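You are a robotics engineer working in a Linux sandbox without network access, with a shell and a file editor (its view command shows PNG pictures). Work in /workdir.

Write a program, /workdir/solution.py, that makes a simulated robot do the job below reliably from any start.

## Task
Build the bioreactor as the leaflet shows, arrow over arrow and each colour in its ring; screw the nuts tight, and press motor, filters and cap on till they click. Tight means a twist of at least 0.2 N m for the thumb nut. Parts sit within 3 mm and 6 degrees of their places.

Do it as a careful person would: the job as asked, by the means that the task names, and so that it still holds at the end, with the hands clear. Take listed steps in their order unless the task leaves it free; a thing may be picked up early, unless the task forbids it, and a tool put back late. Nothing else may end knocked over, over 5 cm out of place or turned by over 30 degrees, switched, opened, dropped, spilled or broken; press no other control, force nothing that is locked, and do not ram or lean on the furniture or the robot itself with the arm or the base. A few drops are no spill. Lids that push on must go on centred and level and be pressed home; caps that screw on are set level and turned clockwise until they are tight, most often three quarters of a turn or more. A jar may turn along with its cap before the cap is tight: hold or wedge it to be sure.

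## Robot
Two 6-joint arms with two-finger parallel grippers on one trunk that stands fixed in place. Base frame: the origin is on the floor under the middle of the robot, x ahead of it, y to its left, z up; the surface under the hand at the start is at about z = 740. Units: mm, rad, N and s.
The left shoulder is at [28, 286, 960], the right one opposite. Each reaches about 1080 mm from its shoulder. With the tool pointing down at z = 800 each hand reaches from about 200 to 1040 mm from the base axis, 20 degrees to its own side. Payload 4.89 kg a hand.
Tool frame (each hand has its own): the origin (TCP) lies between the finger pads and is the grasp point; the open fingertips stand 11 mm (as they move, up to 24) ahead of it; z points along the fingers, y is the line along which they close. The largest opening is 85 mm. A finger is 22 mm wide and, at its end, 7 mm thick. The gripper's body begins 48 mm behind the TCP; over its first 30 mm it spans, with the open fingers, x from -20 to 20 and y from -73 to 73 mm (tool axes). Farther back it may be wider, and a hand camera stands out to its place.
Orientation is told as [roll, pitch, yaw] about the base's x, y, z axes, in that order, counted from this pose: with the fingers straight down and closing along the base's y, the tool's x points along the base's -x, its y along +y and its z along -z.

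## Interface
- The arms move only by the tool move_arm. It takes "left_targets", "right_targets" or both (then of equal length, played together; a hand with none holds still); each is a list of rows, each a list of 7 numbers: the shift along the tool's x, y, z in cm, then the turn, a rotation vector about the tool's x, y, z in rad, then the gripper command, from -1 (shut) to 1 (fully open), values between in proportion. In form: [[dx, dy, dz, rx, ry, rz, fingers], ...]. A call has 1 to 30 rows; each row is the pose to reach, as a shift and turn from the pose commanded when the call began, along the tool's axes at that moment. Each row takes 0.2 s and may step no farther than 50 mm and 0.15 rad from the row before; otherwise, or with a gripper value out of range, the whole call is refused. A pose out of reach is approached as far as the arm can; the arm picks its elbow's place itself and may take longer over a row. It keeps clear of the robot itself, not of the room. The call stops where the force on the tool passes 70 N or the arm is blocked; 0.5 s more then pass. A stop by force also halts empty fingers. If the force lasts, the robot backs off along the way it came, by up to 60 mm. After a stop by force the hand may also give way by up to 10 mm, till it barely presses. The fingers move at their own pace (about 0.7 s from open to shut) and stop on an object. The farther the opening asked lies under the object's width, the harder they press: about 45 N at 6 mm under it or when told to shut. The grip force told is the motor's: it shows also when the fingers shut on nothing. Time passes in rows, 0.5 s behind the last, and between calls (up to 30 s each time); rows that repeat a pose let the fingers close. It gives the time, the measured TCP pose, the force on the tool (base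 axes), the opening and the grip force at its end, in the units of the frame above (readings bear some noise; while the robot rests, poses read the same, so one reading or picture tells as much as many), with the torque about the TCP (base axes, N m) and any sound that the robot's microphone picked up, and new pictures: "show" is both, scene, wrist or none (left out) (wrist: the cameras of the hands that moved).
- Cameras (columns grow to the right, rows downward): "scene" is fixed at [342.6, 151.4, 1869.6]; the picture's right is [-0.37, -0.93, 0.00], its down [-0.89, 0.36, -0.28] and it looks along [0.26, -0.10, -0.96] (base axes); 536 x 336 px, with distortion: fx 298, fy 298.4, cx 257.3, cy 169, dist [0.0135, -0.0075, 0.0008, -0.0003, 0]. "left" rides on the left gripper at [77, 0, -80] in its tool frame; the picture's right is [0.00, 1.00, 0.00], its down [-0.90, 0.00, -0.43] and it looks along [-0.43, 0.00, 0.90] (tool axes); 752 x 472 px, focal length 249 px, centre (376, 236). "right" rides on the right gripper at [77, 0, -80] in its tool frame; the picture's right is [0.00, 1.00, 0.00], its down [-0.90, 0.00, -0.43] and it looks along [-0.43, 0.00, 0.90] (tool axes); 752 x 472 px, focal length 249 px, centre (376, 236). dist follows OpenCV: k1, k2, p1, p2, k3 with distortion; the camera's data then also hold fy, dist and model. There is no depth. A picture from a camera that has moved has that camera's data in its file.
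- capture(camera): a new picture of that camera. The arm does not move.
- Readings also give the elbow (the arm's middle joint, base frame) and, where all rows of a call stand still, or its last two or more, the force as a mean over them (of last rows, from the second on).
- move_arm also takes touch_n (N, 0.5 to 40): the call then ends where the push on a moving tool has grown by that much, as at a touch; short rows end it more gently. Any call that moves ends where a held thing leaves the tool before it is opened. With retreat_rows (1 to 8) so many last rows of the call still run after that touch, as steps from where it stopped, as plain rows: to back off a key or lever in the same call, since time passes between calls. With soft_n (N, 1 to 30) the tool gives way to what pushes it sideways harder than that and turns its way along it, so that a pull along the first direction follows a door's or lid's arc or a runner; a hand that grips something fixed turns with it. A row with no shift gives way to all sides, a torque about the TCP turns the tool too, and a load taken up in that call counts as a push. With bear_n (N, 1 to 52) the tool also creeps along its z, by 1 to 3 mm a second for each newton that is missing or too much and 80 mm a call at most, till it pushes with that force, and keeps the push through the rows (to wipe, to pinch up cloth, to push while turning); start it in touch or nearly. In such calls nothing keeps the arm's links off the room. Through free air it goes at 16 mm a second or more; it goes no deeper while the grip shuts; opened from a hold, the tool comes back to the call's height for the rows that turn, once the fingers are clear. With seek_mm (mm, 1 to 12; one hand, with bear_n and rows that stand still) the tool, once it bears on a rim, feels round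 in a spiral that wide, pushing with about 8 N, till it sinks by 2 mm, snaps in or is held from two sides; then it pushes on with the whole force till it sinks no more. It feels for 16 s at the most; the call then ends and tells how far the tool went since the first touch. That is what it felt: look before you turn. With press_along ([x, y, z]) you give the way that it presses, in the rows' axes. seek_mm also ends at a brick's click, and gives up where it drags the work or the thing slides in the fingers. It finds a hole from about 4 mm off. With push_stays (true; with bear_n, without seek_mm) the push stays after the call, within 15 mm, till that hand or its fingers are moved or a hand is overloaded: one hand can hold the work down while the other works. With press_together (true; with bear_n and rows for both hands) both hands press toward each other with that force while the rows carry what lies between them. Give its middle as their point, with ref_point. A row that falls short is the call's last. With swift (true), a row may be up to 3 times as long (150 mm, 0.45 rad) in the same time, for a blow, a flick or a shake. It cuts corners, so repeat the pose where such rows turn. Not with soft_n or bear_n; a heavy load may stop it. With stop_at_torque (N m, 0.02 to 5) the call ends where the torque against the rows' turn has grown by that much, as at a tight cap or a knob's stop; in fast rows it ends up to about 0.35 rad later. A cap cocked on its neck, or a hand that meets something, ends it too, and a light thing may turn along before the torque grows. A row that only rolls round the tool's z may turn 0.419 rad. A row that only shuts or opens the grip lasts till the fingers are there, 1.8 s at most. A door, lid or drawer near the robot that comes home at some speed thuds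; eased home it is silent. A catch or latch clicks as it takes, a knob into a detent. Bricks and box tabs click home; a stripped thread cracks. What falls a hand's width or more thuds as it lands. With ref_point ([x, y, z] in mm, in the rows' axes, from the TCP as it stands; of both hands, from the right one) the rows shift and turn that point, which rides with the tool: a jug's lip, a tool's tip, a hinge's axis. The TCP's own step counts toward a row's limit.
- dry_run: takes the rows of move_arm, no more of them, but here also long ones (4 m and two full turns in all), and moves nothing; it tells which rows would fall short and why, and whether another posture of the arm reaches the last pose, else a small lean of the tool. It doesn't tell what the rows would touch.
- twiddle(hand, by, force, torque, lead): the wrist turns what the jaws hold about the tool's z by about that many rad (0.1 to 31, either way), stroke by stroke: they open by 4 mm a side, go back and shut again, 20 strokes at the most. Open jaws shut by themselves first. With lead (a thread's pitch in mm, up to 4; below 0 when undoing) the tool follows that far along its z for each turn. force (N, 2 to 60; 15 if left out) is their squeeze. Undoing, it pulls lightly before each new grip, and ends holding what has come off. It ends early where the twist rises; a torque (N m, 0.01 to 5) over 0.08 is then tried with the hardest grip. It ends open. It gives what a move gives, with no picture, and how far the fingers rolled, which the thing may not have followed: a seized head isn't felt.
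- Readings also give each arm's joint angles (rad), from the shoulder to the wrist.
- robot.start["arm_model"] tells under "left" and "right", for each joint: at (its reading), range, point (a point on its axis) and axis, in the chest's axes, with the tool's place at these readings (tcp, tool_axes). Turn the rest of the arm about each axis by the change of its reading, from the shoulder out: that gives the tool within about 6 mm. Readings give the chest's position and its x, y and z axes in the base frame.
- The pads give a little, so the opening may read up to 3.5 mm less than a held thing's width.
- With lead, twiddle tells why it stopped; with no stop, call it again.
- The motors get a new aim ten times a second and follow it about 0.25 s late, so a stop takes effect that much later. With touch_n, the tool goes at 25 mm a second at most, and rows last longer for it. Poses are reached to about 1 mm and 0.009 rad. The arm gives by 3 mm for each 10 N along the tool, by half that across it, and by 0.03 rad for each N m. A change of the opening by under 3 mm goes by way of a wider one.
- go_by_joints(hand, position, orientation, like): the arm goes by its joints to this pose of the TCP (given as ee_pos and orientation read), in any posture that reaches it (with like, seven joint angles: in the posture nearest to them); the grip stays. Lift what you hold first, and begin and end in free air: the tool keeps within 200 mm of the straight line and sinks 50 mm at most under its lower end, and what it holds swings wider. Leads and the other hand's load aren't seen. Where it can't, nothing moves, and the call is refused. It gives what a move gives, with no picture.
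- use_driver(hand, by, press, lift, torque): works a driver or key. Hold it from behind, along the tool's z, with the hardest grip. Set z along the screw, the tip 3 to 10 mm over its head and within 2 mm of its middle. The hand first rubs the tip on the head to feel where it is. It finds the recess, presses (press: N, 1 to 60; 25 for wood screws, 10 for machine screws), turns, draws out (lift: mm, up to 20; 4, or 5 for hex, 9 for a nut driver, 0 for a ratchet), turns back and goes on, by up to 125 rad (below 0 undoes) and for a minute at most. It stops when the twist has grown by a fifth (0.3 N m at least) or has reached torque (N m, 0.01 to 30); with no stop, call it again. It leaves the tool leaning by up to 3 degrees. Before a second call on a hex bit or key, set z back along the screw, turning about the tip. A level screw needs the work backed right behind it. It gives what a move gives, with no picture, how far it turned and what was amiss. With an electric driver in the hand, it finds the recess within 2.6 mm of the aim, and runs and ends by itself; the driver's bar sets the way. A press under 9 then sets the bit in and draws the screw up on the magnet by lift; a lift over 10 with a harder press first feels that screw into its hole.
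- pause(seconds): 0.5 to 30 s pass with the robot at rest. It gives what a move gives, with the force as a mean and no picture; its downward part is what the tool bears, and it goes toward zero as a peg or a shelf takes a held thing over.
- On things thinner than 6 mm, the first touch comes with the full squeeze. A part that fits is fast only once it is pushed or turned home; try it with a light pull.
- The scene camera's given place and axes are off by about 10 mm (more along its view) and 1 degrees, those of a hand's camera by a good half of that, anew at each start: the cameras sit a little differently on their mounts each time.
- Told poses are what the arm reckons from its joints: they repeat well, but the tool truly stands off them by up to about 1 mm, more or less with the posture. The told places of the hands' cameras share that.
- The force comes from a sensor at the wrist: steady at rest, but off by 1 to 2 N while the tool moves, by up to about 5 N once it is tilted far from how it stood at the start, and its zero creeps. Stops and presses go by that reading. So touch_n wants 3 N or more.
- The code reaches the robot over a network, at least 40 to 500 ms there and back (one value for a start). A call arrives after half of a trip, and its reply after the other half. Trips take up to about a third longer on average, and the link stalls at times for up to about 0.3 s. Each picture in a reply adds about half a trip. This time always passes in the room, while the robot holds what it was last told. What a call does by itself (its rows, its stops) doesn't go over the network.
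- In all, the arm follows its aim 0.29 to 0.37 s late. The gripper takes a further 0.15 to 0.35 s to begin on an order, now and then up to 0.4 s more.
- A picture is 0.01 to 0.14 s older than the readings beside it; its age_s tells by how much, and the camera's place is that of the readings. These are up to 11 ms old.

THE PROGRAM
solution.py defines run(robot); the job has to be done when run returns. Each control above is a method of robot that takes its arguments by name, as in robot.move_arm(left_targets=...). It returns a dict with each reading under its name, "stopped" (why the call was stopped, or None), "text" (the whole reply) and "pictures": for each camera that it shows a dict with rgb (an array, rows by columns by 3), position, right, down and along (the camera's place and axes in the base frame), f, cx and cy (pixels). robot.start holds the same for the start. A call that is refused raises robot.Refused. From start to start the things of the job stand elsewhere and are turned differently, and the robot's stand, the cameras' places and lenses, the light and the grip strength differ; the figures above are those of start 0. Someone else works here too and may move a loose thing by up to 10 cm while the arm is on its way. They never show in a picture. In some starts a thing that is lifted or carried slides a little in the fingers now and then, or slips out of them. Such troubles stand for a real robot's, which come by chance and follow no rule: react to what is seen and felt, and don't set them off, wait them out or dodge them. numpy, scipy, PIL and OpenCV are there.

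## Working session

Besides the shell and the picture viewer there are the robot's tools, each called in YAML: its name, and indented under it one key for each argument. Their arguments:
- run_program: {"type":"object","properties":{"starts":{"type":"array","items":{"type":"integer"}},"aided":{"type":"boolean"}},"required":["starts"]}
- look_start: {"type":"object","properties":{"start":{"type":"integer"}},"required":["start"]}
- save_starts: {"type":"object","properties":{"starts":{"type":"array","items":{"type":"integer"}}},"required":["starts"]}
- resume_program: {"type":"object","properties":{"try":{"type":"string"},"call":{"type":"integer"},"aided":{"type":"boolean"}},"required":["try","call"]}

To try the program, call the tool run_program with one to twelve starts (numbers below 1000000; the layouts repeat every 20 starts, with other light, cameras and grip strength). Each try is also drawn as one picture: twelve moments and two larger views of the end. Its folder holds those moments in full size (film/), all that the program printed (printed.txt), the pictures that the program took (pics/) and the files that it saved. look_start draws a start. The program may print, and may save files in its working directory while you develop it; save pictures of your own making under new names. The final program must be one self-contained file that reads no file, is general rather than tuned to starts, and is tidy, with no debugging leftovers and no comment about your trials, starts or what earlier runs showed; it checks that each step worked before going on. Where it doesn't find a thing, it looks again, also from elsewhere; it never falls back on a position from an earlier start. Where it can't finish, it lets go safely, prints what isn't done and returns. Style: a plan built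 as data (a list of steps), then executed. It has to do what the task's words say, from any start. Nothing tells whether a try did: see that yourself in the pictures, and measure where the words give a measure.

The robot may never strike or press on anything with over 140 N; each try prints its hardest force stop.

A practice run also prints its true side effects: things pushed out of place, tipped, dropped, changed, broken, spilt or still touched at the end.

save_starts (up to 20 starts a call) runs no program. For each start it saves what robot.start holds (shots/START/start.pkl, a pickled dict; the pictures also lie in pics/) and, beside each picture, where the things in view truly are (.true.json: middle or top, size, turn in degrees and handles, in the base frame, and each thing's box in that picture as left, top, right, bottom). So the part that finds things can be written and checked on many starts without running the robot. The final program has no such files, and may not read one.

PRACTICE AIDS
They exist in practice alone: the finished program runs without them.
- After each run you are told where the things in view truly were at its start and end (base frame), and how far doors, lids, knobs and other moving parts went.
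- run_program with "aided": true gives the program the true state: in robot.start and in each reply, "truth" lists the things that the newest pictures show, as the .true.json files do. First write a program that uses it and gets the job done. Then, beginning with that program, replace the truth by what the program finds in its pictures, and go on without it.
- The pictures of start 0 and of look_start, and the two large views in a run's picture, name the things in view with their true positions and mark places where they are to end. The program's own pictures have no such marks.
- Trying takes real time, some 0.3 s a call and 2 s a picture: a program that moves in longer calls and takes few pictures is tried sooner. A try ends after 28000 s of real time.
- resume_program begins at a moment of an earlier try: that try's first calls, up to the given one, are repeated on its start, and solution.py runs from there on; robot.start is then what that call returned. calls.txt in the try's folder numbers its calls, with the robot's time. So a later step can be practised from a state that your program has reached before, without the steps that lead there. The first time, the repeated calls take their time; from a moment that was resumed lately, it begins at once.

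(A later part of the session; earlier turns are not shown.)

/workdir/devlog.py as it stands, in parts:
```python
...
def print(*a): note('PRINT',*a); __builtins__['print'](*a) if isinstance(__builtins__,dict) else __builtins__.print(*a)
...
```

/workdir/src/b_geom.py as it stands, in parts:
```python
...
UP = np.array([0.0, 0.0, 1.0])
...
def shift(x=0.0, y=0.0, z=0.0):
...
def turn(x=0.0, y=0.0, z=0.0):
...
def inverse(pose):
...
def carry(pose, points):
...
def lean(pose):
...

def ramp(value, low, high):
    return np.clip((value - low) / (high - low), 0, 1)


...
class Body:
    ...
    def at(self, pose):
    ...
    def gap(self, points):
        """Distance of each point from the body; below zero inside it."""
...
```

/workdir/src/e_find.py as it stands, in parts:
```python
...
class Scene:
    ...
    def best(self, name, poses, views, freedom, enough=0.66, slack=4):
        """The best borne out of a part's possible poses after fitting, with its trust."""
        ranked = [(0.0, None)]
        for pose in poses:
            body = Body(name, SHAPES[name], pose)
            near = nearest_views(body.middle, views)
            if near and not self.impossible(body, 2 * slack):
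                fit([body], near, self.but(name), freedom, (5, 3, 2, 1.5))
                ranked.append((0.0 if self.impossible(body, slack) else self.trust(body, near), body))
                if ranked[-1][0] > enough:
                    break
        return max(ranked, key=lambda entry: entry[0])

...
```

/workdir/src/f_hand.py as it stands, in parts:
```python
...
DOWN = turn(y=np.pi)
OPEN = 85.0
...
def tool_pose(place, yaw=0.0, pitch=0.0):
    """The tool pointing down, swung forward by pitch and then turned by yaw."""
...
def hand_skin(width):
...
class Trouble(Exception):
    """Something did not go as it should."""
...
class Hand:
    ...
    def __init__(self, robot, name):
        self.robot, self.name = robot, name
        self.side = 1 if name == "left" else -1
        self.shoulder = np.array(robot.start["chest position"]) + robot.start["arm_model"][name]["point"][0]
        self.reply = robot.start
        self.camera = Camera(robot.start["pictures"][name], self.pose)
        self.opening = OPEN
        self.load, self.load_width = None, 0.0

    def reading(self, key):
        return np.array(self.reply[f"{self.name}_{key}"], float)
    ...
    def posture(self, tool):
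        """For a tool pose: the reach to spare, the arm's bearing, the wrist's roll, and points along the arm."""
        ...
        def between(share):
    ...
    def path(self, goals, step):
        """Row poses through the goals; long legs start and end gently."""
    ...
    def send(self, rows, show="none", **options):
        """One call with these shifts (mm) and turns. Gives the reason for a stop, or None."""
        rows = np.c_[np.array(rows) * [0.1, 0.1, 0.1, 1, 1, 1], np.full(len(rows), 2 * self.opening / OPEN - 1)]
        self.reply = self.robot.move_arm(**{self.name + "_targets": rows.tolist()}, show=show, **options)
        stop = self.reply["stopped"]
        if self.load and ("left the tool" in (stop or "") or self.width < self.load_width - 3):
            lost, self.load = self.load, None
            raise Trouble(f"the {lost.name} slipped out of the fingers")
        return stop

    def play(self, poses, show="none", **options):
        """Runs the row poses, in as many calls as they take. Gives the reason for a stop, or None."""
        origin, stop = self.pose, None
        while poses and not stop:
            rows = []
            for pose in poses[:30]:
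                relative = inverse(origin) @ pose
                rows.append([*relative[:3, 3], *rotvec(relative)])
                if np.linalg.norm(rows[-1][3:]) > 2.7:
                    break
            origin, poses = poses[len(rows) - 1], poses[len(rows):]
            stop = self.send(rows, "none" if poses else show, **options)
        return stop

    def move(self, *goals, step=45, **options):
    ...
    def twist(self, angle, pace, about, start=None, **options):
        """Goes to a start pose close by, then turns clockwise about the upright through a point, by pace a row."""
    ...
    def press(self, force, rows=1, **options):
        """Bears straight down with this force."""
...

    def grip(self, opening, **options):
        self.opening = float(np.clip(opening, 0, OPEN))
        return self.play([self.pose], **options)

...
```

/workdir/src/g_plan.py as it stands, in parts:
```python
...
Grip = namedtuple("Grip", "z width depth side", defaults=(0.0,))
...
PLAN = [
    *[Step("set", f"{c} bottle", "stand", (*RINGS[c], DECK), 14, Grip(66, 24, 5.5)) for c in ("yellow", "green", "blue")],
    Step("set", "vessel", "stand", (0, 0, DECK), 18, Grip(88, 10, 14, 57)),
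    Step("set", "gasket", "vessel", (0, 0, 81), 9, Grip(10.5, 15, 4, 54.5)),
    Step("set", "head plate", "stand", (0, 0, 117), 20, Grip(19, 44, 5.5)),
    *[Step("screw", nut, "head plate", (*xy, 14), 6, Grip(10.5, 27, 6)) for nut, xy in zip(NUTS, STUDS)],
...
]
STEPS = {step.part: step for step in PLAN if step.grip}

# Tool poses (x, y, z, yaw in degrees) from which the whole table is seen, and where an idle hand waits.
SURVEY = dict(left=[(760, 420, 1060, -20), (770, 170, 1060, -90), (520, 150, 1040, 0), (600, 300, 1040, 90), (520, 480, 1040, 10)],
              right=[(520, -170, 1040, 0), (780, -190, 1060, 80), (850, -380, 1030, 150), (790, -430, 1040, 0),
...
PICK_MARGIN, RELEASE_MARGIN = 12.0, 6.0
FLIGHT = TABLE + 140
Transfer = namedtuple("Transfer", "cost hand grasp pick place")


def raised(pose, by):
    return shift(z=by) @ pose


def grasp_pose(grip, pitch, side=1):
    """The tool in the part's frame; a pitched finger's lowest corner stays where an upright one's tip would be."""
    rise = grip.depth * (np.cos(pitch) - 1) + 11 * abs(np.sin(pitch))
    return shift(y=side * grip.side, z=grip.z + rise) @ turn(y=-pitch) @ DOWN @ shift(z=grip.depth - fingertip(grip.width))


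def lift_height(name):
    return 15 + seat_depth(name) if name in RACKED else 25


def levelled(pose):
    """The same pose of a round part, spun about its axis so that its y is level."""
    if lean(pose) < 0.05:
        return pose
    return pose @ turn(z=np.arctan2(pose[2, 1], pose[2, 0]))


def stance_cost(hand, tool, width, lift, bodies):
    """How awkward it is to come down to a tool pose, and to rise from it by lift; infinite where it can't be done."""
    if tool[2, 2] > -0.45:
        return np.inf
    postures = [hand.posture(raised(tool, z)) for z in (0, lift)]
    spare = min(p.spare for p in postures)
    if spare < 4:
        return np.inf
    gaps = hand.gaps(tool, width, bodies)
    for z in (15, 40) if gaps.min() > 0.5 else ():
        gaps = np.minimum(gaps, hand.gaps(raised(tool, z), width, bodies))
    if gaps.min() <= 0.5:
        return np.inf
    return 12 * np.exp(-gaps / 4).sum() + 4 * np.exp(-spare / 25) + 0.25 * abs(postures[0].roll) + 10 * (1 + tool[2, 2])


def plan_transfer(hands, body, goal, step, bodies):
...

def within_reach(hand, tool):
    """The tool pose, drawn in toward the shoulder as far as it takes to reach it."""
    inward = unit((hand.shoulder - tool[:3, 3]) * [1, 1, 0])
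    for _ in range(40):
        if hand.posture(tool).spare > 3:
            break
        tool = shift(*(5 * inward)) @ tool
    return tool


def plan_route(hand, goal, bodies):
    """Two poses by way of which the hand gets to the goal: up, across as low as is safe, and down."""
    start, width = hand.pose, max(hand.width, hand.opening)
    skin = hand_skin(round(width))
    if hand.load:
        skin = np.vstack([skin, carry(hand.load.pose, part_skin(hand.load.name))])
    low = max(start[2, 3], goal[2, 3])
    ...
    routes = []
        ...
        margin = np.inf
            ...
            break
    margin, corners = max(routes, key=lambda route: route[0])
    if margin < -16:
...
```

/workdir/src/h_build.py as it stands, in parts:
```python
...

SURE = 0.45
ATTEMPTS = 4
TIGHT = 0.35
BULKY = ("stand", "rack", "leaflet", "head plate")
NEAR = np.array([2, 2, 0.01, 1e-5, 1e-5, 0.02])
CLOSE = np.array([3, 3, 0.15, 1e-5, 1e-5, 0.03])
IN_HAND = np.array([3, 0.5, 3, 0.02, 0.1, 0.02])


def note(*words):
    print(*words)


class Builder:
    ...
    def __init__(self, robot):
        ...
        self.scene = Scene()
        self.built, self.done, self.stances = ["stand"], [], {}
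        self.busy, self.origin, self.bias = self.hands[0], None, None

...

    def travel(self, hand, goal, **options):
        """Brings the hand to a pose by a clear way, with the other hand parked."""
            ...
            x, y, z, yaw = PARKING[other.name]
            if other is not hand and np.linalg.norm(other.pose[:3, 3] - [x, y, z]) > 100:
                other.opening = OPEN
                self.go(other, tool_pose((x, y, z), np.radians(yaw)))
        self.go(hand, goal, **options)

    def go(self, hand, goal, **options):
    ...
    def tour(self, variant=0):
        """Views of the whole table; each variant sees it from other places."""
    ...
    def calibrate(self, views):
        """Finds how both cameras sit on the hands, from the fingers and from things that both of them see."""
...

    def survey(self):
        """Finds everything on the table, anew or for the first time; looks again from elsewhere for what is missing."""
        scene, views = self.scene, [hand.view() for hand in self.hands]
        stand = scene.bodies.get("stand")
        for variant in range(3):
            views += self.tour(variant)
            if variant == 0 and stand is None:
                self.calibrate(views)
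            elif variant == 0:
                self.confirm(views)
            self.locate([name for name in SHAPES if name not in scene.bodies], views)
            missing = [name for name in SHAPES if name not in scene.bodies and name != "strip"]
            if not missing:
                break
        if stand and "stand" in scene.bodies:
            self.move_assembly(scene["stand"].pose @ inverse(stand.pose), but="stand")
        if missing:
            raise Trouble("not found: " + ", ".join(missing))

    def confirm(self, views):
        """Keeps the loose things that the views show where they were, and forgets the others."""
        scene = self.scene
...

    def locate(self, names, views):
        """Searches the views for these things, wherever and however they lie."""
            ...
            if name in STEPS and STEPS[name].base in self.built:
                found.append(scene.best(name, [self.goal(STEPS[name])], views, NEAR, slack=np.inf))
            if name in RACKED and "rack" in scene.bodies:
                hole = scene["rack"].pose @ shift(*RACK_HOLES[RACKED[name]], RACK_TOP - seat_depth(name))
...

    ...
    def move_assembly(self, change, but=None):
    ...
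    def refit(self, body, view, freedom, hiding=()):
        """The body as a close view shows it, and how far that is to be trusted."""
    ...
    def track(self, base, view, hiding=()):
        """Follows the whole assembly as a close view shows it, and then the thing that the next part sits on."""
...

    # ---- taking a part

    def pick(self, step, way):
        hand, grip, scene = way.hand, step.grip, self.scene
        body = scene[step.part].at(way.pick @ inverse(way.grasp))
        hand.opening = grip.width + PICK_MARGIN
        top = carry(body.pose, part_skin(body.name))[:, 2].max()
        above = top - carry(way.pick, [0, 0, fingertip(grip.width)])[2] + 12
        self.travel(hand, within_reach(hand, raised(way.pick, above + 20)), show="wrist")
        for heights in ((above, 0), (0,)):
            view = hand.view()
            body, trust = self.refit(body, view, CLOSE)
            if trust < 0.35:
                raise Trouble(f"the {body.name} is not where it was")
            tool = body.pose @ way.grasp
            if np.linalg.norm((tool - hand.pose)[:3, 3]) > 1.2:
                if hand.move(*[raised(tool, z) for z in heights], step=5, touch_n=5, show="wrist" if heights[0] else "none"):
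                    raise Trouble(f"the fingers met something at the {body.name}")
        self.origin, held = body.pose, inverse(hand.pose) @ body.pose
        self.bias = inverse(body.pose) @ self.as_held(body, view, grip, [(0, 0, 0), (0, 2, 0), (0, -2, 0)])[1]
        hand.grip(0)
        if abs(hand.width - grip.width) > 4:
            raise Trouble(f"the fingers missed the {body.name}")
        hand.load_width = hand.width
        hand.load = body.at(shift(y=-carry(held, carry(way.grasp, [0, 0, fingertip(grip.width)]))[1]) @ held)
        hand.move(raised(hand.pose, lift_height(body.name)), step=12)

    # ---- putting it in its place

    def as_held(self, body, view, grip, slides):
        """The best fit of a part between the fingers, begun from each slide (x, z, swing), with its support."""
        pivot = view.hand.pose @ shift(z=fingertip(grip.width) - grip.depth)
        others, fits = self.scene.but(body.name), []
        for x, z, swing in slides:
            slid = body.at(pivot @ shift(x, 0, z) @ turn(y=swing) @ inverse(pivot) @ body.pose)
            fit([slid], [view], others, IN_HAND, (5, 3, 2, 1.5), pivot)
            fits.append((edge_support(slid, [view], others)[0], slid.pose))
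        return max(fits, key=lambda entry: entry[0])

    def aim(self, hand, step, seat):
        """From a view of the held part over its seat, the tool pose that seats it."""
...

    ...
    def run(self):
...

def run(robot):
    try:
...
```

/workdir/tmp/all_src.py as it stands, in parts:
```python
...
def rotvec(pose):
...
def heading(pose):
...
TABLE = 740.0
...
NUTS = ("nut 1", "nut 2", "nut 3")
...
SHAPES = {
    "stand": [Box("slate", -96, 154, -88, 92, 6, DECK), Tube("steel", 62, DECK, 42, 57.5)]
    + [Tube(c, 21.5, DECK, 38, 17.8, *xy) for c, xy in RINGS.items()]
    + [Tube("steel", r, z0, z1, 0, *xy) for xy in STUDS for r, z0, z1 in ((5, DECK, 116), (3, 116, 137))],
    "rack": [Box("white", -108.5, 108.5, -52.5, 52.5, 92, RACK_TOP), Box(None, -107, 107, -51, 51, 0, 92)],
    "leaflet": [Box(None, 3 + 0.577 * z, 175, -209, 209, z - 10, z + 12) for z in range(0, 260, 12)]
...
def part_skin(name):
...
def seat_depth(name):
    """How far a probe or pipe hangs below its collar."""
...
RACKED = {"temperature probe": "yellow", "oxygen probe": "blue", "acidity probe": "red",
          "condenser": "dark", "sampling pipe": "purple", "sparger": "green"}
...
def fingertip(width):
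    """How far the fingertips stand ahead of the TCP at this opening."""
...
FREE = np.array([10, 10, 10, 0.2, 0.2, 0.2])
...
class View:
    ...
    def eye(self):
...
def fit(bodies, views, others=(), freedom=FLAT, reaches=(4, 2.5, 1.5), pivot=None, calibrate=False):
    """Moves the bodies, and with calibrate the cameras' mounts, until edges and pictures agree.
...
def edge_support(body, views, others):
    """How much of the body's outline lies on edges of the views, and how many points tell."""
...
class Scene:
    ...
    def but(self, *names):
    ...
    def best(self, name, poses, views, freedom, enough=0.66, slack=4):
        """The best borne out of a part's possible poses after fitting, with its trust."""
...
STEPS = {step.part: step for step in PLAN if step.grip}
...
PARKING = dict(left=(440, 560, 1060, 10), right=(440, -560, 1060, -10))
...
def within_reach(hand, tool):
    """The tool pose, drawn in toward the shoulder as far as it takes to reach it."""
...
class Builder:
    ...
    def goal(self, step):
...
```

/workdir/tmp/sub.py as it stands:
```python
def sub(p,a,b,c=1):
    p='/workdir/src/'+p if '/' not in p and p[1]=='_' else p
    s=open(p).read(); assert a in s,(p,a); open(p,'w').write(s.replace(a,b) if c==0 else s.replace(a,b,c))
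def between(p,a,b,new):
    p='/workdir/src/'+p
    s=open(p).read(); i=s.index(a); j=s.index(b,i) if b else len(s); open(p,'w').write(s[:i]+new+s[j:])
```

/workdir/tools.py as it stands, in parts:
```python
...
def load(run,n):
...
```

```bash
cd /workdir && cp -r src tmp/src_013 && cat > tmp/ed1.py <<'EOF'
exec(open('/workdir/tmp/sub.py').read())
sub('f_hand.py','''        self.load, self.load_width = None, 0.0
''','''        self.load, self.load_width = None, 0.0
        self.heard = ""
''')
between('f_hand.py','''        self.reply = self.robot.move_arm(''','''    def play(''','''        try:
            self.reply = self.robot.move_arm(**{self.name + "_targets": rows.tolist()}, show=show, **options)
        except self.robot.Refused as refusal:
            raise Trouble(f"a move was refused: {refusal}") from None
        self.heard += str(self.reply.get("heard") or "")
        if self.load and self.width < max(2, self.load_width - 3):
            name, self.load = self.load.name, self.load if self.width > 2 else None
            self.load_width = self.width
            raise Trouble(f"the {name} slipped")
        if self.load and "left the tool" in (self.reply["stopped"] or ""):
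            self.play([self.pose] * 3)
        return self.reply["stopped"]

''')
sub('f_hand.py','''    def grip(self''','''    def wiggle(self, force, reach, swing):
        """Bears down lightly while the tool circles and swivels, by a little more each row."""
        k = np.arange(30)
        size = np.minimum((k + 4) / 20, 1) * (k < 28)
        down = -self.pose[2, :3]
        shifts = reach * np.c_[np.cos(0.8 * k), np.sin(0.8 * k), 0 * k] @ self.pose[:3, :3]
        rows = size[:, None] * np.c_[shifts, np.outer(swing * np.sin(0.47 * k), down)]
        return self.send(rows, bear_n=force, press_along=down.tolist())

    def grip(self''')

between('g_plan.py','Transfer = namedtuple','def within_reach','''Transfer = namedtuple("Transfer", "cost hand grasp pick place")
SPINS = [turn(z=a) for a in np.radians(np.arange(0, 360, 10))]


def raised(pose, by):
    return shift(z=by) @ pose


def grasp_pose(grip, pitch, side=1):
    """The tool in the part's frame; a pitched finger's foremost corner stays where a straight one's tip would be."""
    rise = np.sign(np.cos(pitch)) * (grip.depth * (abs(np.cos(pitch)) - 1) + 11 * abs(np.sin(pitch)))
    return shift(y=side * grip.side, z=grip.z + rise) @ turn(y=-pitch) @ DOWN @ shift(z=grip.depth - fingertip(grip.width))


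def off_table(tool, grip):
    """The tool pose, raised as far as keeps the fingertips off the table."""
    corners = [(x, y, fingertip(grip.width)) for x in (-10, 10) for y in (-grip.width / 2 - 10, grip.width / 2 + 10)]
    return raised(tool, max(0, TABLE + 1.5 - carry(tool, corners)[:, 2].min()))


def purchase(body, grip, grasp):
    """How many mm of the part's flank lie between the pads; 0 where the fingers would run into the part."""
    own = body.at(np.eye(4))
    if own.gap(carry(grasp, hand_skin(grip.width + 6))).min() < 0.5:
        return 0
    line = np.outer(np.arange(0.5, body.high[2]), UP) + [0, np.sign(grasp[1, 3]) * grip.side, 0]
    flank = np.min([own.gap(line + [0, y, 0]) for y in (grip.width / 2 - 1, 1 - grip.width / 2)], 0) < 0.3
    x, _, z = carry(inverse(grasp), line[flank]).T
    return np.sum((abs(x) < 11) & (z < fingertip(grip.width)))


def lift_height(name):
    return 15 + seat_depth(name) if name in RACKED else 25


def stance_cost(hand, tool, width, lift, bodies):
    """How awkward it is to come down to a tool pose, and to rise from it by lift; infinite where it can't be done."""
    if tool[2, 2] > -0.45:
        return np.inf
    postures = [hand.posture(raised(tool, z)) for z in (0, lift)]
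    spare = min(p.spare for p in postures)
    if spare < 4:
        return np.inf
    gaps = hand.gaps(tool, width, bodies)
    for z in (15, 40) if gaps.min() > 0.5 else ():
        gaps = np.minimum(gaps, hand.gaps(raised(tool, z), width, bodies))
    if gaps.min() <= 0.5:
        return np.inf
    return 12 * np.exp(-gaps / 4).sum() + 4 * np.exp(-spare / 25) + 0.25 * abs(postures[0].roll) + 10 * (1 + tool[2, 2])


def grasp_choices(body, grip, pitch, goal):
    """Grasps of this pitch, each with the poses that the part may be taken to have, as it is round or not."""
    for side in (1, -1) if grip.side else (1,):
        grasp = grasp_pose(grip, pitch, side)
        if not body.round:
            yield from ((spin @ grasp, [body.pose]) for spin in SPINS)
        elif lean(body.pose) < 0.1:
            yield grasp, [body.pose @ spin for spin in SPINS]
        else:
            level = body.pose @ turn(z=np.arctan2(body.pose[2, 1], body.pose[2, 0]))
            for roll, lower in product(np.radians([0, 180, 20, -20, 160, -160]), (0, 5)):
                start, cleared = level @ turn(z=roll), shift(z=-lower * (body.name in RACKED)) @ grasp
                for pose in (start, goal):
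                    cleared = inverse(pose) @ off_table(pose @ cleared, grip)
                if (start @ cleared)[2, 2] < -0.45 and (not lower or body.name in RACKED):
                    yield cleared, [start]


def plan_transfer(hands, body, goal, step, bodies):
    """The best way for one hand to take a part and bring it to a goal pose, or None."""
    grip, ways = step.grip, []
    spins = [shift(*goal[:3, 3]) @ spin @ shift(*-goal[:3, 3]) for spin in SPINS] if body.round else [np.eye(4)]
    for pitch in np.radians(sorted(range(-STEEPEST[step.action], STEEPEST[step.action] + 1, 12), key=abs)):
        surcharge = 6 * abs(pitch) + 2 * (pitch < 0)
        if ways and min(w.cost for w in ways) < 2 * surcharge + 4:
            break
        for (grasp, starts), hand in product(grasp_choices(body, grip, pitch, goal), hands):
            cost, pick = min(((stance_cost(hand, start @ grasp, grip.width + PICK_MARGIN, lift_height(body.name), bodies)
                               + 40 * abs((start @ grasp)[2, 1]), start @ grasp) for start in starts), key=first)
            hold = purchase(body, grip, grasp) if np.isfinite(cost) else 0
            if hold > 2:
                more, place = min(((stance_cost(hand, spin @ goal @ grasp, grip.width + RELEASE_MARGIN, step.entry + 25, bodies),
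                                    spin @ goal @ grasp) for spin in spins), key=first)
                ways.append(Transfer(cost + more + surcharge + 20 / hold, hand, grasp, pick, place))
    return min((w for w in ways if np.isfinite(w.cost)), key=first, default=None)


def plan_relay(hands, body, goal, step, rests, bodies):
    """A way to set a part down in one of the rests, upright or at least less upturned, from where it can go on."""
    relay = step._replace(action="relay", entry=lift_height(body.name) - 15, grip=RELAY_GRIPS.get(body.name, step.grip))
    for tilt, rest in product(np.radians([0, 70, -70]), rests):
        if tilt == 0 and plan_transfer(hands, body.at(rest), goal, step, bodies):
            way = plan_transfer(hands, body, rest, relay, bodies)
        elif tilt != 0 and lean(body.pose) > np.radians(100):
            pose = rest @ turn(y=tilt)
            way = plan_transfer(hands, body, raised(pose, TABLE - carry(pose, part_skin(body.name))[:, 2].min()), relay, bodies)
        else:
            continue
        if way:
            return relay, way
    raise Trouble(f"no hand can bring the {step.part} to its place")


''')
sub('g_plan.py','''STEPS = {step.part: step for step in PLAN if step.grip}
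''','''STEPS = {step.part: step for step in PLAN if step.grip}
RELAY_GRIPS = {"air filter": Grip(16, 28, 3), "exhaust filter": Grip(16, 28, 3)}
STEEPEST = dict(set=60, screw=24, click=24, relay=180)  # degrees between the fingers and the part's axis
''')
sub('b_geom.py','''def ramp(''','''def first(entry):
    return entry[0]


def ramp(''')
for f in ('e_find.py','g_plan.py'):
    p='/workdir/src/'+f; s=open(p).read()
    s=s.replace('key=lambda entry: entry[0]','key=first').replace('key=lambda route: route[0]','key=first')
    open(p,'w').write(s)
EOF
python3 tmp/ed1.py && cat tmp/p1.py; python3 - <<'EOF'
import json
d=json.load(open('/workdir/shots/4/pics/000_scene.true.json')) if __import__('os').path.exists('/workdir/shots/4/pics/000_scene.true.json') else None
print(__import__('os').listdir('/workdir/shots/4'), __import__('os').listdir('/workdir/shots/4/pics'))
print(str(d)[:1500])
EOF
```

```text
import sys; sys.argv.append('x')
exec(open('/workdir/tmp/t7.py').read())
class R: pass
r=R(); r.start=pickle.load(open('shots/0/start.pkl','rb'))
H=[Hand(r,'left'),Hand(r,'right')]
for n in map(int,sys.argv[1:-1]):
    S=Scene(); S.bodies={k:Body(k,SHAPES[k],p) for k,p in pickle.load(open(f'tmp/scene{n}.pkl','rb')).items()}
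    out=[]; t=time.time()
    for st in PLAN:
        goal=S[st.base].pose@shift(*st.seat)
        w=plan_transfer(H,S[st.part],goal,st,S.but(st.part))
        if w is None: out.append(f'**{st.part}:NONE')
        else:
            p=np.degrees(np.arcsin(w.grasp[0,2]))
            out.append(f"{st.part[:6]}:{w.hand.name[0]}{w.cost:.0f}"+(f"p{p:.0f}" if abs(p)>1 else ''))
        S.bodies[st.part]=S[st.part].at(goal)
    print(n,round(time.time()-t),S['stand'].place[:2].round(),' '.join(out))
['start.pkl', 'pics'] ['000_scene.png', '000_left.json', '000_left.png', '000_scene.json', '000_scene.true.json', '000_right.true.json', '000_right.png', '000_left.true.json', '000_right.json']
{'time_s': 0.0, 'things': [{'name': 'bioreactor stand', 'centre': [787.0, 3.0, 809.0], 'size': [250.0, 180.0, 137.0], 'yaw': -8.0, 'tilt': 0, 'foot_top_z': [740.0, 877.0], 'box': [262, 138, 348, 221]}, {'name': 'base bottle', 'centre': [612.0, -100.0, 776.0], 'size': [33.0, 33.0, 73.0], 'yaw': 175.0, 'tilt': 0, 'foot_top_z': [740.0, 813.0], 'box': [298, 227, 309, 241]}, {'name': 'antifoam bottle', 'centre': [629.0, -239.0, 776.0], 'size': [33.0, 33.0, 73.0], 'yaw': 152.0, 'tilt': 0, 'foot_top_z': [740.0, 813.0]}, {'name': 'glucose bottle', 'centre': [957.0, -350.0, 776.0], 'size': [33.0, 33.0, 73.0], 'yaw': 140.0, 'tilt': 0, 'foot_top_z': [740.0, 813.0], 'box': [412, 186, 427, 201]}, {'name': 'culture vessel', 'centre': [580.0, 548.0, 785.0], 'size': [124.0, 124.0, 90.0], 'yaw': -159.0, 'tilt': 0, 'foot_top_z': [740.0, 830.0], 'box': [124, 128, 152, 157]}, {'name': 'vessel gasket', 'centre': [598.0, 307.0, 746.0], 'size': [124.0, 124.0, 12.0], 'yaw': -101.0, 'tilt': 0, 'foot_top_z': [740.0, 752.0], 'box': [186, 157, 221, 191]}, {'name': 'head plate', 'centre': [792.0, 421.0, 753.0], 'size': [168.0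, 168.0, 25.0], 'yaw': 3.0, 'tilt': 0, 'foot_top_z': [740.0, 765.0], 'box': [226, 103, 233, 125]}, {'name': 'acidity probe', 'centre': [791.0, -155.0, 827.0], 'size': [16.0, 16.0, 119.0], 'yaw': -90.0, 'tilt': 0, 'foot_top_z': [768.0, 887.0], 'box': [344, 187, 354, 202]}, {'name': 'oxygen probe', 'centre': [791.0, -205.0, 827.0], 'size': [16.0, 16.0, 119.0], 'yaw': -90.0, 'tilt': 0, 
```

```bash
cd /workdir && cat > tmp/ed2.py <<'EOF'
exec(open('/workdir/tmp/sub.py').read())
between('f_hand.py','''        if self.load and self.width < max(2''','''    def play(''','''        stop = self.reply["stopped"]
        gone = self.width < 2 or "left the tool" in (stop or "")
        if self.load and (gone or self.width < self.load_width - 3):
            name, self.load, self.load_width = self.load.name, None if gone else self.load, self.width
            raise Trouble(f"the {name} slipped")
        return stop

''')
between('h_build.py','SURE = 0.45','def note','''SURE = 0.45
ATTEMPTS = 6
TIGHT = 0.3
BULKY = ("stand", "rack", "leaflet", "head plate")

# How far a fit may shift and turn a body along each axis.
NEAR = np.array([2, 2, 0.01, 1e-5, 1e-5, 0.02])
CLOSE = np.array([3, 3, 0.01, 1e-5, 1e-5, 0.03])
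SNUG = np.array([0.15, 0.3, 0.15, 0.002, 0.002, 0.03])
SLID = np.array([0.15, 0.3, 3, 0.02, 0.1, 0.02])


''')
sub('h_build.py','''        self.built, self.done, self.stances = ["stand"], [], {}
''','''        self.built, self.done, self.rests = ["stand"], [], []
''')
sub('h_build.py','''            if other is not hand and np.linalg.norm(other.pose[:3, 3] - [x, y, z]) > 100:
                other.opening = OPEN
                self.go(other, tool_pose((x, y, z), np.radians(yaw)))
        self.go(hand, goal, **options)
''','''            if other is not hand and np.linalg.norm(other.pose[:3, 3] - [x, y, z]) > 100:
                other.opening = OPEN
                self.go(other, tool_pose((x, y, z), np.radians(yaw)))
        self.go(hand, goal, **options)
''')
between('h_build.py','    def travel(','    def go(','''    def park(self, hand):
        x, y, z, yaw = PARKING[hand.name]
        if np.linalg.norm(hand.pose[:3, 3] - [x, y, z]) > 100:
            hand.opening = OPEN
            self.go(hand, tool_pose((x, y, z), np.radians(yaw)))

    def travel(self, hand, goal, **options):
        """Brings the hand to a pose by a clear way, with the other hand parked."""
        self.park(next(other for other in self.hands if other is not hand))
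        self.go(hand, goal, **options)

''')
between('h_build.py','    def survey(','    def confirm(','''    def survey(self):
        """Finds everything on the table, anew or for the first time; looks again from elsewhere for what is missing."""
        scene, views = self.scene, [hand.view() for hand in self.hands]
        stand = scene.bodies.get("stand")
        for variant in range(3):
            views += self.tour(variant)
            if variant == 0 and stand is None:
                self.calibrate(views)
            elif variant == 0:
                self.confirm(views)
            self.locate([name for name in SHAPES if name not in scene.bodies], views)
            if all(name in scene.bodies for name in SHAPES if name != "strip"):
                break
        if "stand" not in scene.bodies:
            raise Trouble("the stand is nowhere to be seen")
        if stand:
            self.move_assembly(scene["stand"].pose @ inverse(stand.pose), but="stand")
        else:
            self.rests = [shift(*body.place) for body in scene.but() if body.name in STEPS and abs(body.place[2] - TABLE) < 1]

''')
sub('h_build.py','''                found.append(scene.best(name, [self.goal(STEPS[name])], views, NEAR, slack=np.inf))
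''','''                seats = [raised(self.goal(STEPS[name]), z) for z in np.arange(-6, STEPS[name].entry + 4, 6)[:6]]
                found.append(scene.best(name, seats, views, FREE / 8, enough=1, slack=np.inf))
''')
between('h_build.py','    # ---- taking a part','def run(robot)','''    # ---- taking a part

    def pick(self, step, way):
        hand, grip, scene = way.hand, step.grip, self.scene
        body = scene[step.part].at(way.pick @ inverse(way.grasp))
        self.busy, hand.opening = hand, grip.width + PICK_MARGIN
        top = carry(body.pose, part_skin(body.name))[:, 2].max()
        above = top - carry(way.pick, [0, 0, fingertip(grip.width)])[2] + 12
        self.travel(hand, within_reach(hand, raised(way.pick, above + 20)), show="wrist")
        for heights in ((above, 0), (0,)):
            view = hand.view()
            body, trust = self.refit(body, view, CLOSE)
            if trust < 0.35:
                raise Trouble(f"the {body.name} is not where it was")
            tool = off_table(body.pose @ way.grasp, grip)
            if np.linalg.norm((tool - hand.pose)[:3, 3]) > 1.2:
                if hand.move(*[raised(tool, z) for z in heights], step=5, touch_n=5, show="wrist" if heights[0] else "none"):
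                    raise Trouble(f"the fingers met something at the {body.name}")
        self.origin, held = body.pose, inverse(hand.pose) @ body.pose
        self.bias = inverse(body.pose) @ self.as_held(body, view, grip, SLID, [(0, 0), (2, 0), (-2, 0)])[1]
        hand.grip(0)
        if abs(hand.width - grip.width) > 4:
            raise Trouble(f"the fingers missed the {body.name}")
        hand.load, hand.load_width = body.at(clamped(held, grip, way.grasp)), hand.width
        hand.move(raised(hand.pose, lift_height(body.name)), step=12)

    # ---- putting it in its place

    def as_held(self, body, view, grip, freedom, slides):
        """The best fit of a part between the fingers, begun from each slide (drop, swing), with its support."""
        tool = view.hand.pose
        pivot = tool_pose(carry(tool, [0, 0, fingertip(grip.width) - grip.depth]), np.arctan2(-tool[0, 1], tool[1, 1]))
        others, fits = self.scene.but(body.name), []
        for drop, swing in slides:
            slid = body.at(pivot @ shift(z=drop) @ turn(y=swing) @ inverse(pivot) @ body.pose)
            fit([slid], [view], others, freedom + [3 * np.sin(lean(tool @ DOWN)), 0, 0, 0, 0, 0], (5, 3, 2, 1.5), pivot)
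            fits.append((edge_support(slid, [view], others)[0], slid.pose))
        return max(fits, key=first)

    def aim(self, hand, step, seat):
        """From a view of the held part over its seat, the tool pose that seats it."""
        view = hand.view()
        held = hand.load.at(hand.pose @ hand.load.pose @ self.bias)
        snug = self.as_held(held, view, step.grip, SNUG, [(0, 0)])
        slid = self.as_held(held, view, step.grip, SLID, product((0, 3, 6, 9, 12), (0, -0.1, 0.1)))
        pose = (slid if slid[0] > snug[0] + 0.12 else snug)[1]
        note("  in hand", *[f"{s:.2f} {(inverse(hand.pose) @ (p - held.pose))[:3, 3].round(1)} {rotvec(inverse(hand.pose) @ p @ inverse(held.pose) @ hand.pose).round(3)}" for s, p in (snug, slid)])
        hand.load = held.at(inverse(hand.pose) @ pose @ inverse(self.bias))
        self.scene.bodies[held.name] = held.at(hand.pose @ hand.load.pose)
        self.track(step.base, view)
        return self.scene[step.base].pose @ seat @ inverse(hand.load.pose)

    def lower(self, hand, tool, entry, beyond=5):
        """Lowers the tool until it touches, setting it right again just before the entry; gives its height over the seat."""
        heights = [hand.pose[2, 3] - tool[2, 3]]
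        while heights[-1] > -beyond:
            careful = heights[-1] < 8 or entry - 4 < heights[-1] < entry + 8
            heights.append(heights[-1] - (1.2 if careful else 4))
        heights = np.array(heights[1:])
        for leg in np.split(heights, [np.sum(heights > entry + 4), np.sum(heights > entry + 1.5)]):
            if hand.play([raised(tool, z) for z in leg], touch_n=5):
                break
        note("  lowered", (hand.pose - tool)[:3, 3].round(2), rotvec(hand.pose @ inverse(tool)).round(3))
        return hand.pose[2, 3] - tool[2, 3]

    def insert(self, hand, step, seat):
        """Lowers the held part into its seat; where it lands on a rim, feels for the way in, and looks again."""
        tool = self.scene[step.base].pose @ seat @ inverse(hand.load.pose)
        self.travel(hand, raised(tool, step.entry + 16), show="wrist")
        hand.heard, slack = "", 5 if step.action == "click" else 2.5
        for attempt in range(3):
            tool = self.aim(hand, step, seat)
            hand.move(raised(tool, step.entry + 7), step=5, show="wrist")
            tool = self.aim(hand, step, seat)
            left = self.lower(hand, tool, step.entry)
            if left > slack and not hand.load.round and not clicked(hand):
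                hand.wiggle(2.5, 1.3 + 0.5 * attempt, 0.016 + 0.008 * attempt)
                left = self.lower(hand, tool, step.entry)
            elif left > slack and not clicked(hand):
                hand.press(8, seek_mm=3 + attempt)
                left = hand.pose[2, 3] - tool[2, 3]
                note("  sought", (hand.pose - tool)[:3, 3].round(2))
            if left < slack or clicked(hand):
                return
            hand.move(raised(hand.pose, step.entry + 16 - left), step=8, show="wrist")
        raise Trouble(f"the {step.part} does not go in")

    def click(self, hand, step):
        for force in (8, 14, 20, 26):
            if not clicked(hand):
                hand.press(force, rows=5)
        if not clicked(hand):
            raise Trouble(f"the {step.part} did not click")

    def release(self, hand, grip):
        """Opens the fingers a little, if they hold anything, and lifts them clear."""
        hand.load = None
        if hand.width > hand.opening + 1:
            hand.grip(max(hand.width, grip.width) + RELEASE_MARGIN)
        hand.move(within_reach(hand, raised(hand.pose, 55)), step=15, show="wrist")

    def put_down(self, hand, pose):
        """Sets the held part down in a pose on the table or in the rack."""
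        name = hand.load.name
        tool, lift = pose @ inverse(hand.load.pose), lift_height(name)
        self.travel(hand, raised(tool, lift))
        if self.lower(hand, tool, lift - 15, beyond=15) > 20 and name in RACKED:
            hand.press(8, seek_mm=4)
        self.scene[name].pose = hand.pose @ hand.load.pose

    # ---- the nuts

    def wind(self, hand, step, angle, opening, pace, torque, **options):
        """Turns a nut clockwise by an angle, stroke by stroke. Gives how far it went, and whether the torque ended it."""
        nut, others = self.goal(step) @ shift(z=-step.entry), self.scene.but(step.part)
        height = (nut @ shift(z=4) @ grasp_pose(step.grip, lean(hand.pose @ DOWN)))[2, 3]
        axis, wide = carry(hand.pose, [0, 0, fingertip(step.grip.width) - step.grip.depth]), step.grip.width + 8

        def room(sense):
            start = raised(hand.pose, height - hand.pose[2, 3])
            for swing in np.arange(0.1, 6.05, 0.1):
                tool = shift(*axis) @ turn(z=-sense * swing) @ shift(*-axis) @ start
                if hand.posture(tool).spare < 6 or hand.gaps(tool, wide, others).min() < 1.5:
                    break
            return swing - 0.1

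        turned = 0.0
        while turned < angle - 0.1:
            wanted = min(angle - turned, 29 * pace)
            if room(1) < min(wanted, 2.5):
                start = np.r_[hand.pose[:2, 3], height]
                if hand.width < wide - 2:
                    hand.grip(wide)
                hand.twist(-min(room(-1), angle - turned - room(1) + 0.2), 0.4, axis, start)
            if room(1) < 0.2:
                raise Trouble(f"there is no room to turn the {step.part}")
            if hand.opening != opening:
                hand.grip(opening)
            if abs(hand.width - step.grip.width) > 2 or hand.reading("grip_force") < 2:
                raise Trouble(f"the fingers missed the {step.part}")
            roll, growth = hand.posture(hand.pose).roll, np.clip(torque - hand.reading("torque")[2], 0.1, torque + 0.03)
            stop = hand.twist(min(room(1), wanted), pace, axis, stop_at_torque=float(growth), **options)
            turned += max(roll - hand.posture(hand.pose).roll, 0.1)
            if stop:
                return turned, "torque" in stop
        return turned, False

    def screw(self, hand, step):
        """Starts a nut on its thread and runs it down, lightly held, to just over the plate."""
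        hand.load, light = None, step.grip.width - 2.8
        turned = self.wind(hand, step, 8, light, 0.4, 0.14, bear_n=3)[0]
        turned += self.wind(hand, step, 32 - turned, light, 0.4, 0.14)[0]
        note("  run down", turned)

    def draw_up(self, step):
        """Tightens one nut with the hardest grip. Gives how far it turned."""
        nut, others = self.scene[step.part], self.scene.but(step.part)
        way = plan_transfer(self.hands, nut, nut.pose, step, others)
        if way is None:
            raise Trouble(f"no hand can reach the {step.part}")
        hand, stance = way.hand, inverse(self.scene[step.base].pose) @ raised(way.place, 4)
        self.busy, hand.opening = hand, step.grip.width + 8
        self.travel(hand, raised(self.scene[step.base].pose @ stance, 25), show="wrist")
        self.track(step.base, hand.view())
        if hand.move(self.scene[step.base].pose @ stance, step=5, touch_n=5):
            raise Trouble(f"the fingers met something at the {step.part}")
        turned, tight = self.wind(hand, step, 45, 0, 0.12, TIGHT, bear_n=3)
        note("  tightened", step.part, turned, tight)
        self.release(hand, step.grip)
        if not tight:
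            raise Trouble(f"the {step.part} does not get tight")
        return turned

    def tighten(self):
        """Draws the nuts up in turn, until none of them gives much any more."""
        firm = 0
        for name in 4 * NUTS[::-1]:
            firm = firm + 1 if self.draw_up(STEPS[name]) < 0.6 else 1
            if firm == len(NUTS):
                return

    # ---- the steps

    def seated(self, step):
        """Whether a part that needs no click lies in its place already."""
        offset = inverse(self.goal(step)) @ self.scene[step.part].pose
        keyed = self.scene[step.part].round or abs(heading(offset)) < 0.1
        return step.action != "click" and keyed and lean(offset) < 0.1 and np.hypot(*offset[:2, 3]) < 2.5 and offset[2, 3] < 2.5

    def relay(self, step):
        """Sets a part that lies badly down in a handier way."""
        scene, others = self.scene, self.scene.but(step.part)
        rests = [rest for rest in self.rests if min(other.gap(rest[None, :3, 3] + 10 * UP)[0] for other in others) > 40]
        rests.sort(key=lambda rest: np.linalg.norm(rest[:3, 3] - scene[step.part].place))
        if step.part in RACKED and lean(scene[step.part].pose) < np.radians(110):
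            rests = [self.rack_hole(step.part)]
        relay, way = plan_relay(self.hands, scene[step.part], self.goal(step), step, rests[:5], others)
        note("relay", step.part, way.hand.name, round(way.cost, 1), "pitch", round(np.degrees(lean(way.grasp @ DOWN))))
        self.pick(relay, way)
        self.put_down(way.hand, way.place @ inverse(way.grasp))
        self.release(way.hand, relay.grip)
        self.survey()

    def mount(self, step):
        scene = self.scene
        while step.part in scene.bodies and not self.seated(step):
            way = plan_transfer(self.hands, scene[step.part], self.goal(step), step, scene.but(step.part))
            if way is None:
                self.relay(step)
                raise Trouble(f"the {step.part} had to be set down")
            note("step", step.part, way.hand.name, round(way.cost, 1), "pitch", round(np.degrees(lean(way.grasp @ DOWN))))
            seat = inverse(scene[step.base].pose) @ way.place @ inverse(way.grasp)
            self.pick(step, way)
            self.insert(way.hand, step, seat)
            if step.action == "click":
                self.click(way.hand, step)
            if step.action == "screw":
                self.screw(way.hand, step)
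            break

    def do(self, step):
        self.tighten() if step.action == "tighten" else self.mount(step)
        self.done.append(step.part)


''')
EOF
echo
```

```text
(no output)
```

```bash
cd /workdir && ls tmp/ed*.py && grep -n "def " src/h_build.py && grep -n "def " src/g_plan.py && sed -n '/def send/,/def play/p' src/f_hand.py && tail -45 tmp/ed2.py
```

```text
tmp/ed1.py
tmp/ed2.py
12:def note(*words):
19:    def __init__(self, robot):
27:    def travel(self, hand, goal, **options):
36:    def go(self, hand, goal, **options):
49:    def tour(self, variant=0):
60:    def calibrate(self, views):
69:    def survey(self):
88:    def confirm(self, views):
99:    def locate(self, names, views):
126:    def goal(self, step):
129:    def move_assembly(self, change, but=None):
134:    def refit(self, body, view, freedom, hiding=()):
144:    def track(self, base, view, hiding=()):
157:    def pick(self, step, way):
184:    def as_held(self, body, view, grip, slides):
194:    def aim(self, hand, step, seat):
209:    def lower(self, hand, tool, entry):
219:    def insert(self, hand, step, seat):
237:    def click(self, hand, step):
244:    def wind(self, hand, step, angle, squeeze, pace, torque, **options):
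250:        def room(sense):
278:    def screw(self, hand, step):
286:    def tighten(self):
307:    def release(self, hand, step):
312:    def mount(self, step):
336:    def do(self, step):
340:    def let_go(self, step):
351:    def run(self):
367:def run(robot):
7:def port_step(part, grip):
52:def raised(pose, by):
56:def grasp_pose(grip, pitch, side=1):
62:def off_table(tool, grip):
68:def purchase(body, grip, grasp):
79:def lift_height(name):
83:def stance_cost(hand, tool, width, lift, bodies):
99:def grasp_choices(body, grip, pitch, goal):
117:def plan_transfer(hands, body, goal, step, bodies):
136:def plan_relay(hands, body, goal, step, rests, bodies):
152:def within_reach(hand, tool):
162:def plan_route(hand, goal, bodies):
    def send(self, rows, show="none", **options):
        """One call with these shifts (mm) and turns. Gives the reason for a stop, or None."""
        rows = np.c_[np.array(rows) * [0.1, 0.1, 0.1, 1, 1, 1], np.full(len(rows), 2 * self.opening / OPEN - 1)]
        try:
            self.reply = self.robot.move_arm(**{self.name + "_targets": rows.tolist()}, show=show, **options)
        except self.robot.Refused as refusal:
            raise Trouble(f"a move was refused: {refusal}") from None
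        self.heard += str(self.reply.get("heard") or "")
        if self.load and self.width < max(2, self.load_width - 3):
            name, self.load = self.load.name, self.load if self.width > 2 else None
            self.load_width = self.width
            raise Trouble(f"the {name} slipped")
        if self.load and "left the tool" in (self.reply["stopped"] or ""):
            self.play([self.pose] * 3)
        return self.reply["stopped"]

    def play(self, poses, show="none", **options):
    # ---- the steps

    def seated(self, step):
        """Whether a part that needs no click lies in its place already."""
        offset = inverse(self.goal(step)) @ self.scene[step.part].pose
        keyed = self.scene[step.part].round or abs(heading(offset)) < 0.1
        return step.action != "click" and keyed and lean(offset) < 0.1 and np.hypot(*offset[:2, 3]) < 2.5 and offset[2, 3] < 2.5

    def relay(self, step):
        """Sets a part that lies badly down in a handier way."""
        scene, others = self.scene, self.scene.but(step.part)
        rests = [rest for rest in self.rests if min(other.gap(rest[None, :3, 3] + 10 * UP)[0] for other in others) > 40]
        rests.sort(key=lambda rest: np.linalg.norm(rest[:3, 3] - scene[step.part].place))
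        if step.part in RACKED and lean(scene[step.part].pose) < np.radians(110):
            rests = [self.rack_hole(step.part)]
        relay, way = plan_relay(self.hands, scene[step.part], self.goal(step), step, rests[:5], others)
        note("relay", step.part, way.hand.name, round(way.cost, 1), "pitch", round(np.degrees(lean(way.grasp @ DOWN))))
        self.pick(relay, way)
        self.put_down(way.hand, way.place @ inverse(way.grasp))
        self.release(way.hand, relay.grip)
        self.survey()

    def mount(self, step):
        scene = self.scene
        while step.part in scene.bodies and not self.seated(step):
            way = plan_transfer(self.hands, scene[step.part], self.goal(step), step, scene.but(step.part))
            if way is None:
                self.relay(step)
                raise Trouble(f"the {step.part} had to be set down")
            note("step", step.part, way.hand.name, round(way.cost, 1), "pitch", round(np.degrees(lean(way.grasp @ DOWN))))
            seat = inverse(scene[step.base].pose) @ way.place @ inverse(way.grasp)
            self.pick(step, way)
            self.insert(way.hand, step, seat)
            if step.action == "click":
                self.click(way.hand, step)
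            if step.action == "screw":
                self.screw(way.hand, step)
            break

    def do(self, step):
        self.tighten() if step.action == "tighten" else self.mount(step)
        self.done.append(step.part)


''')
```

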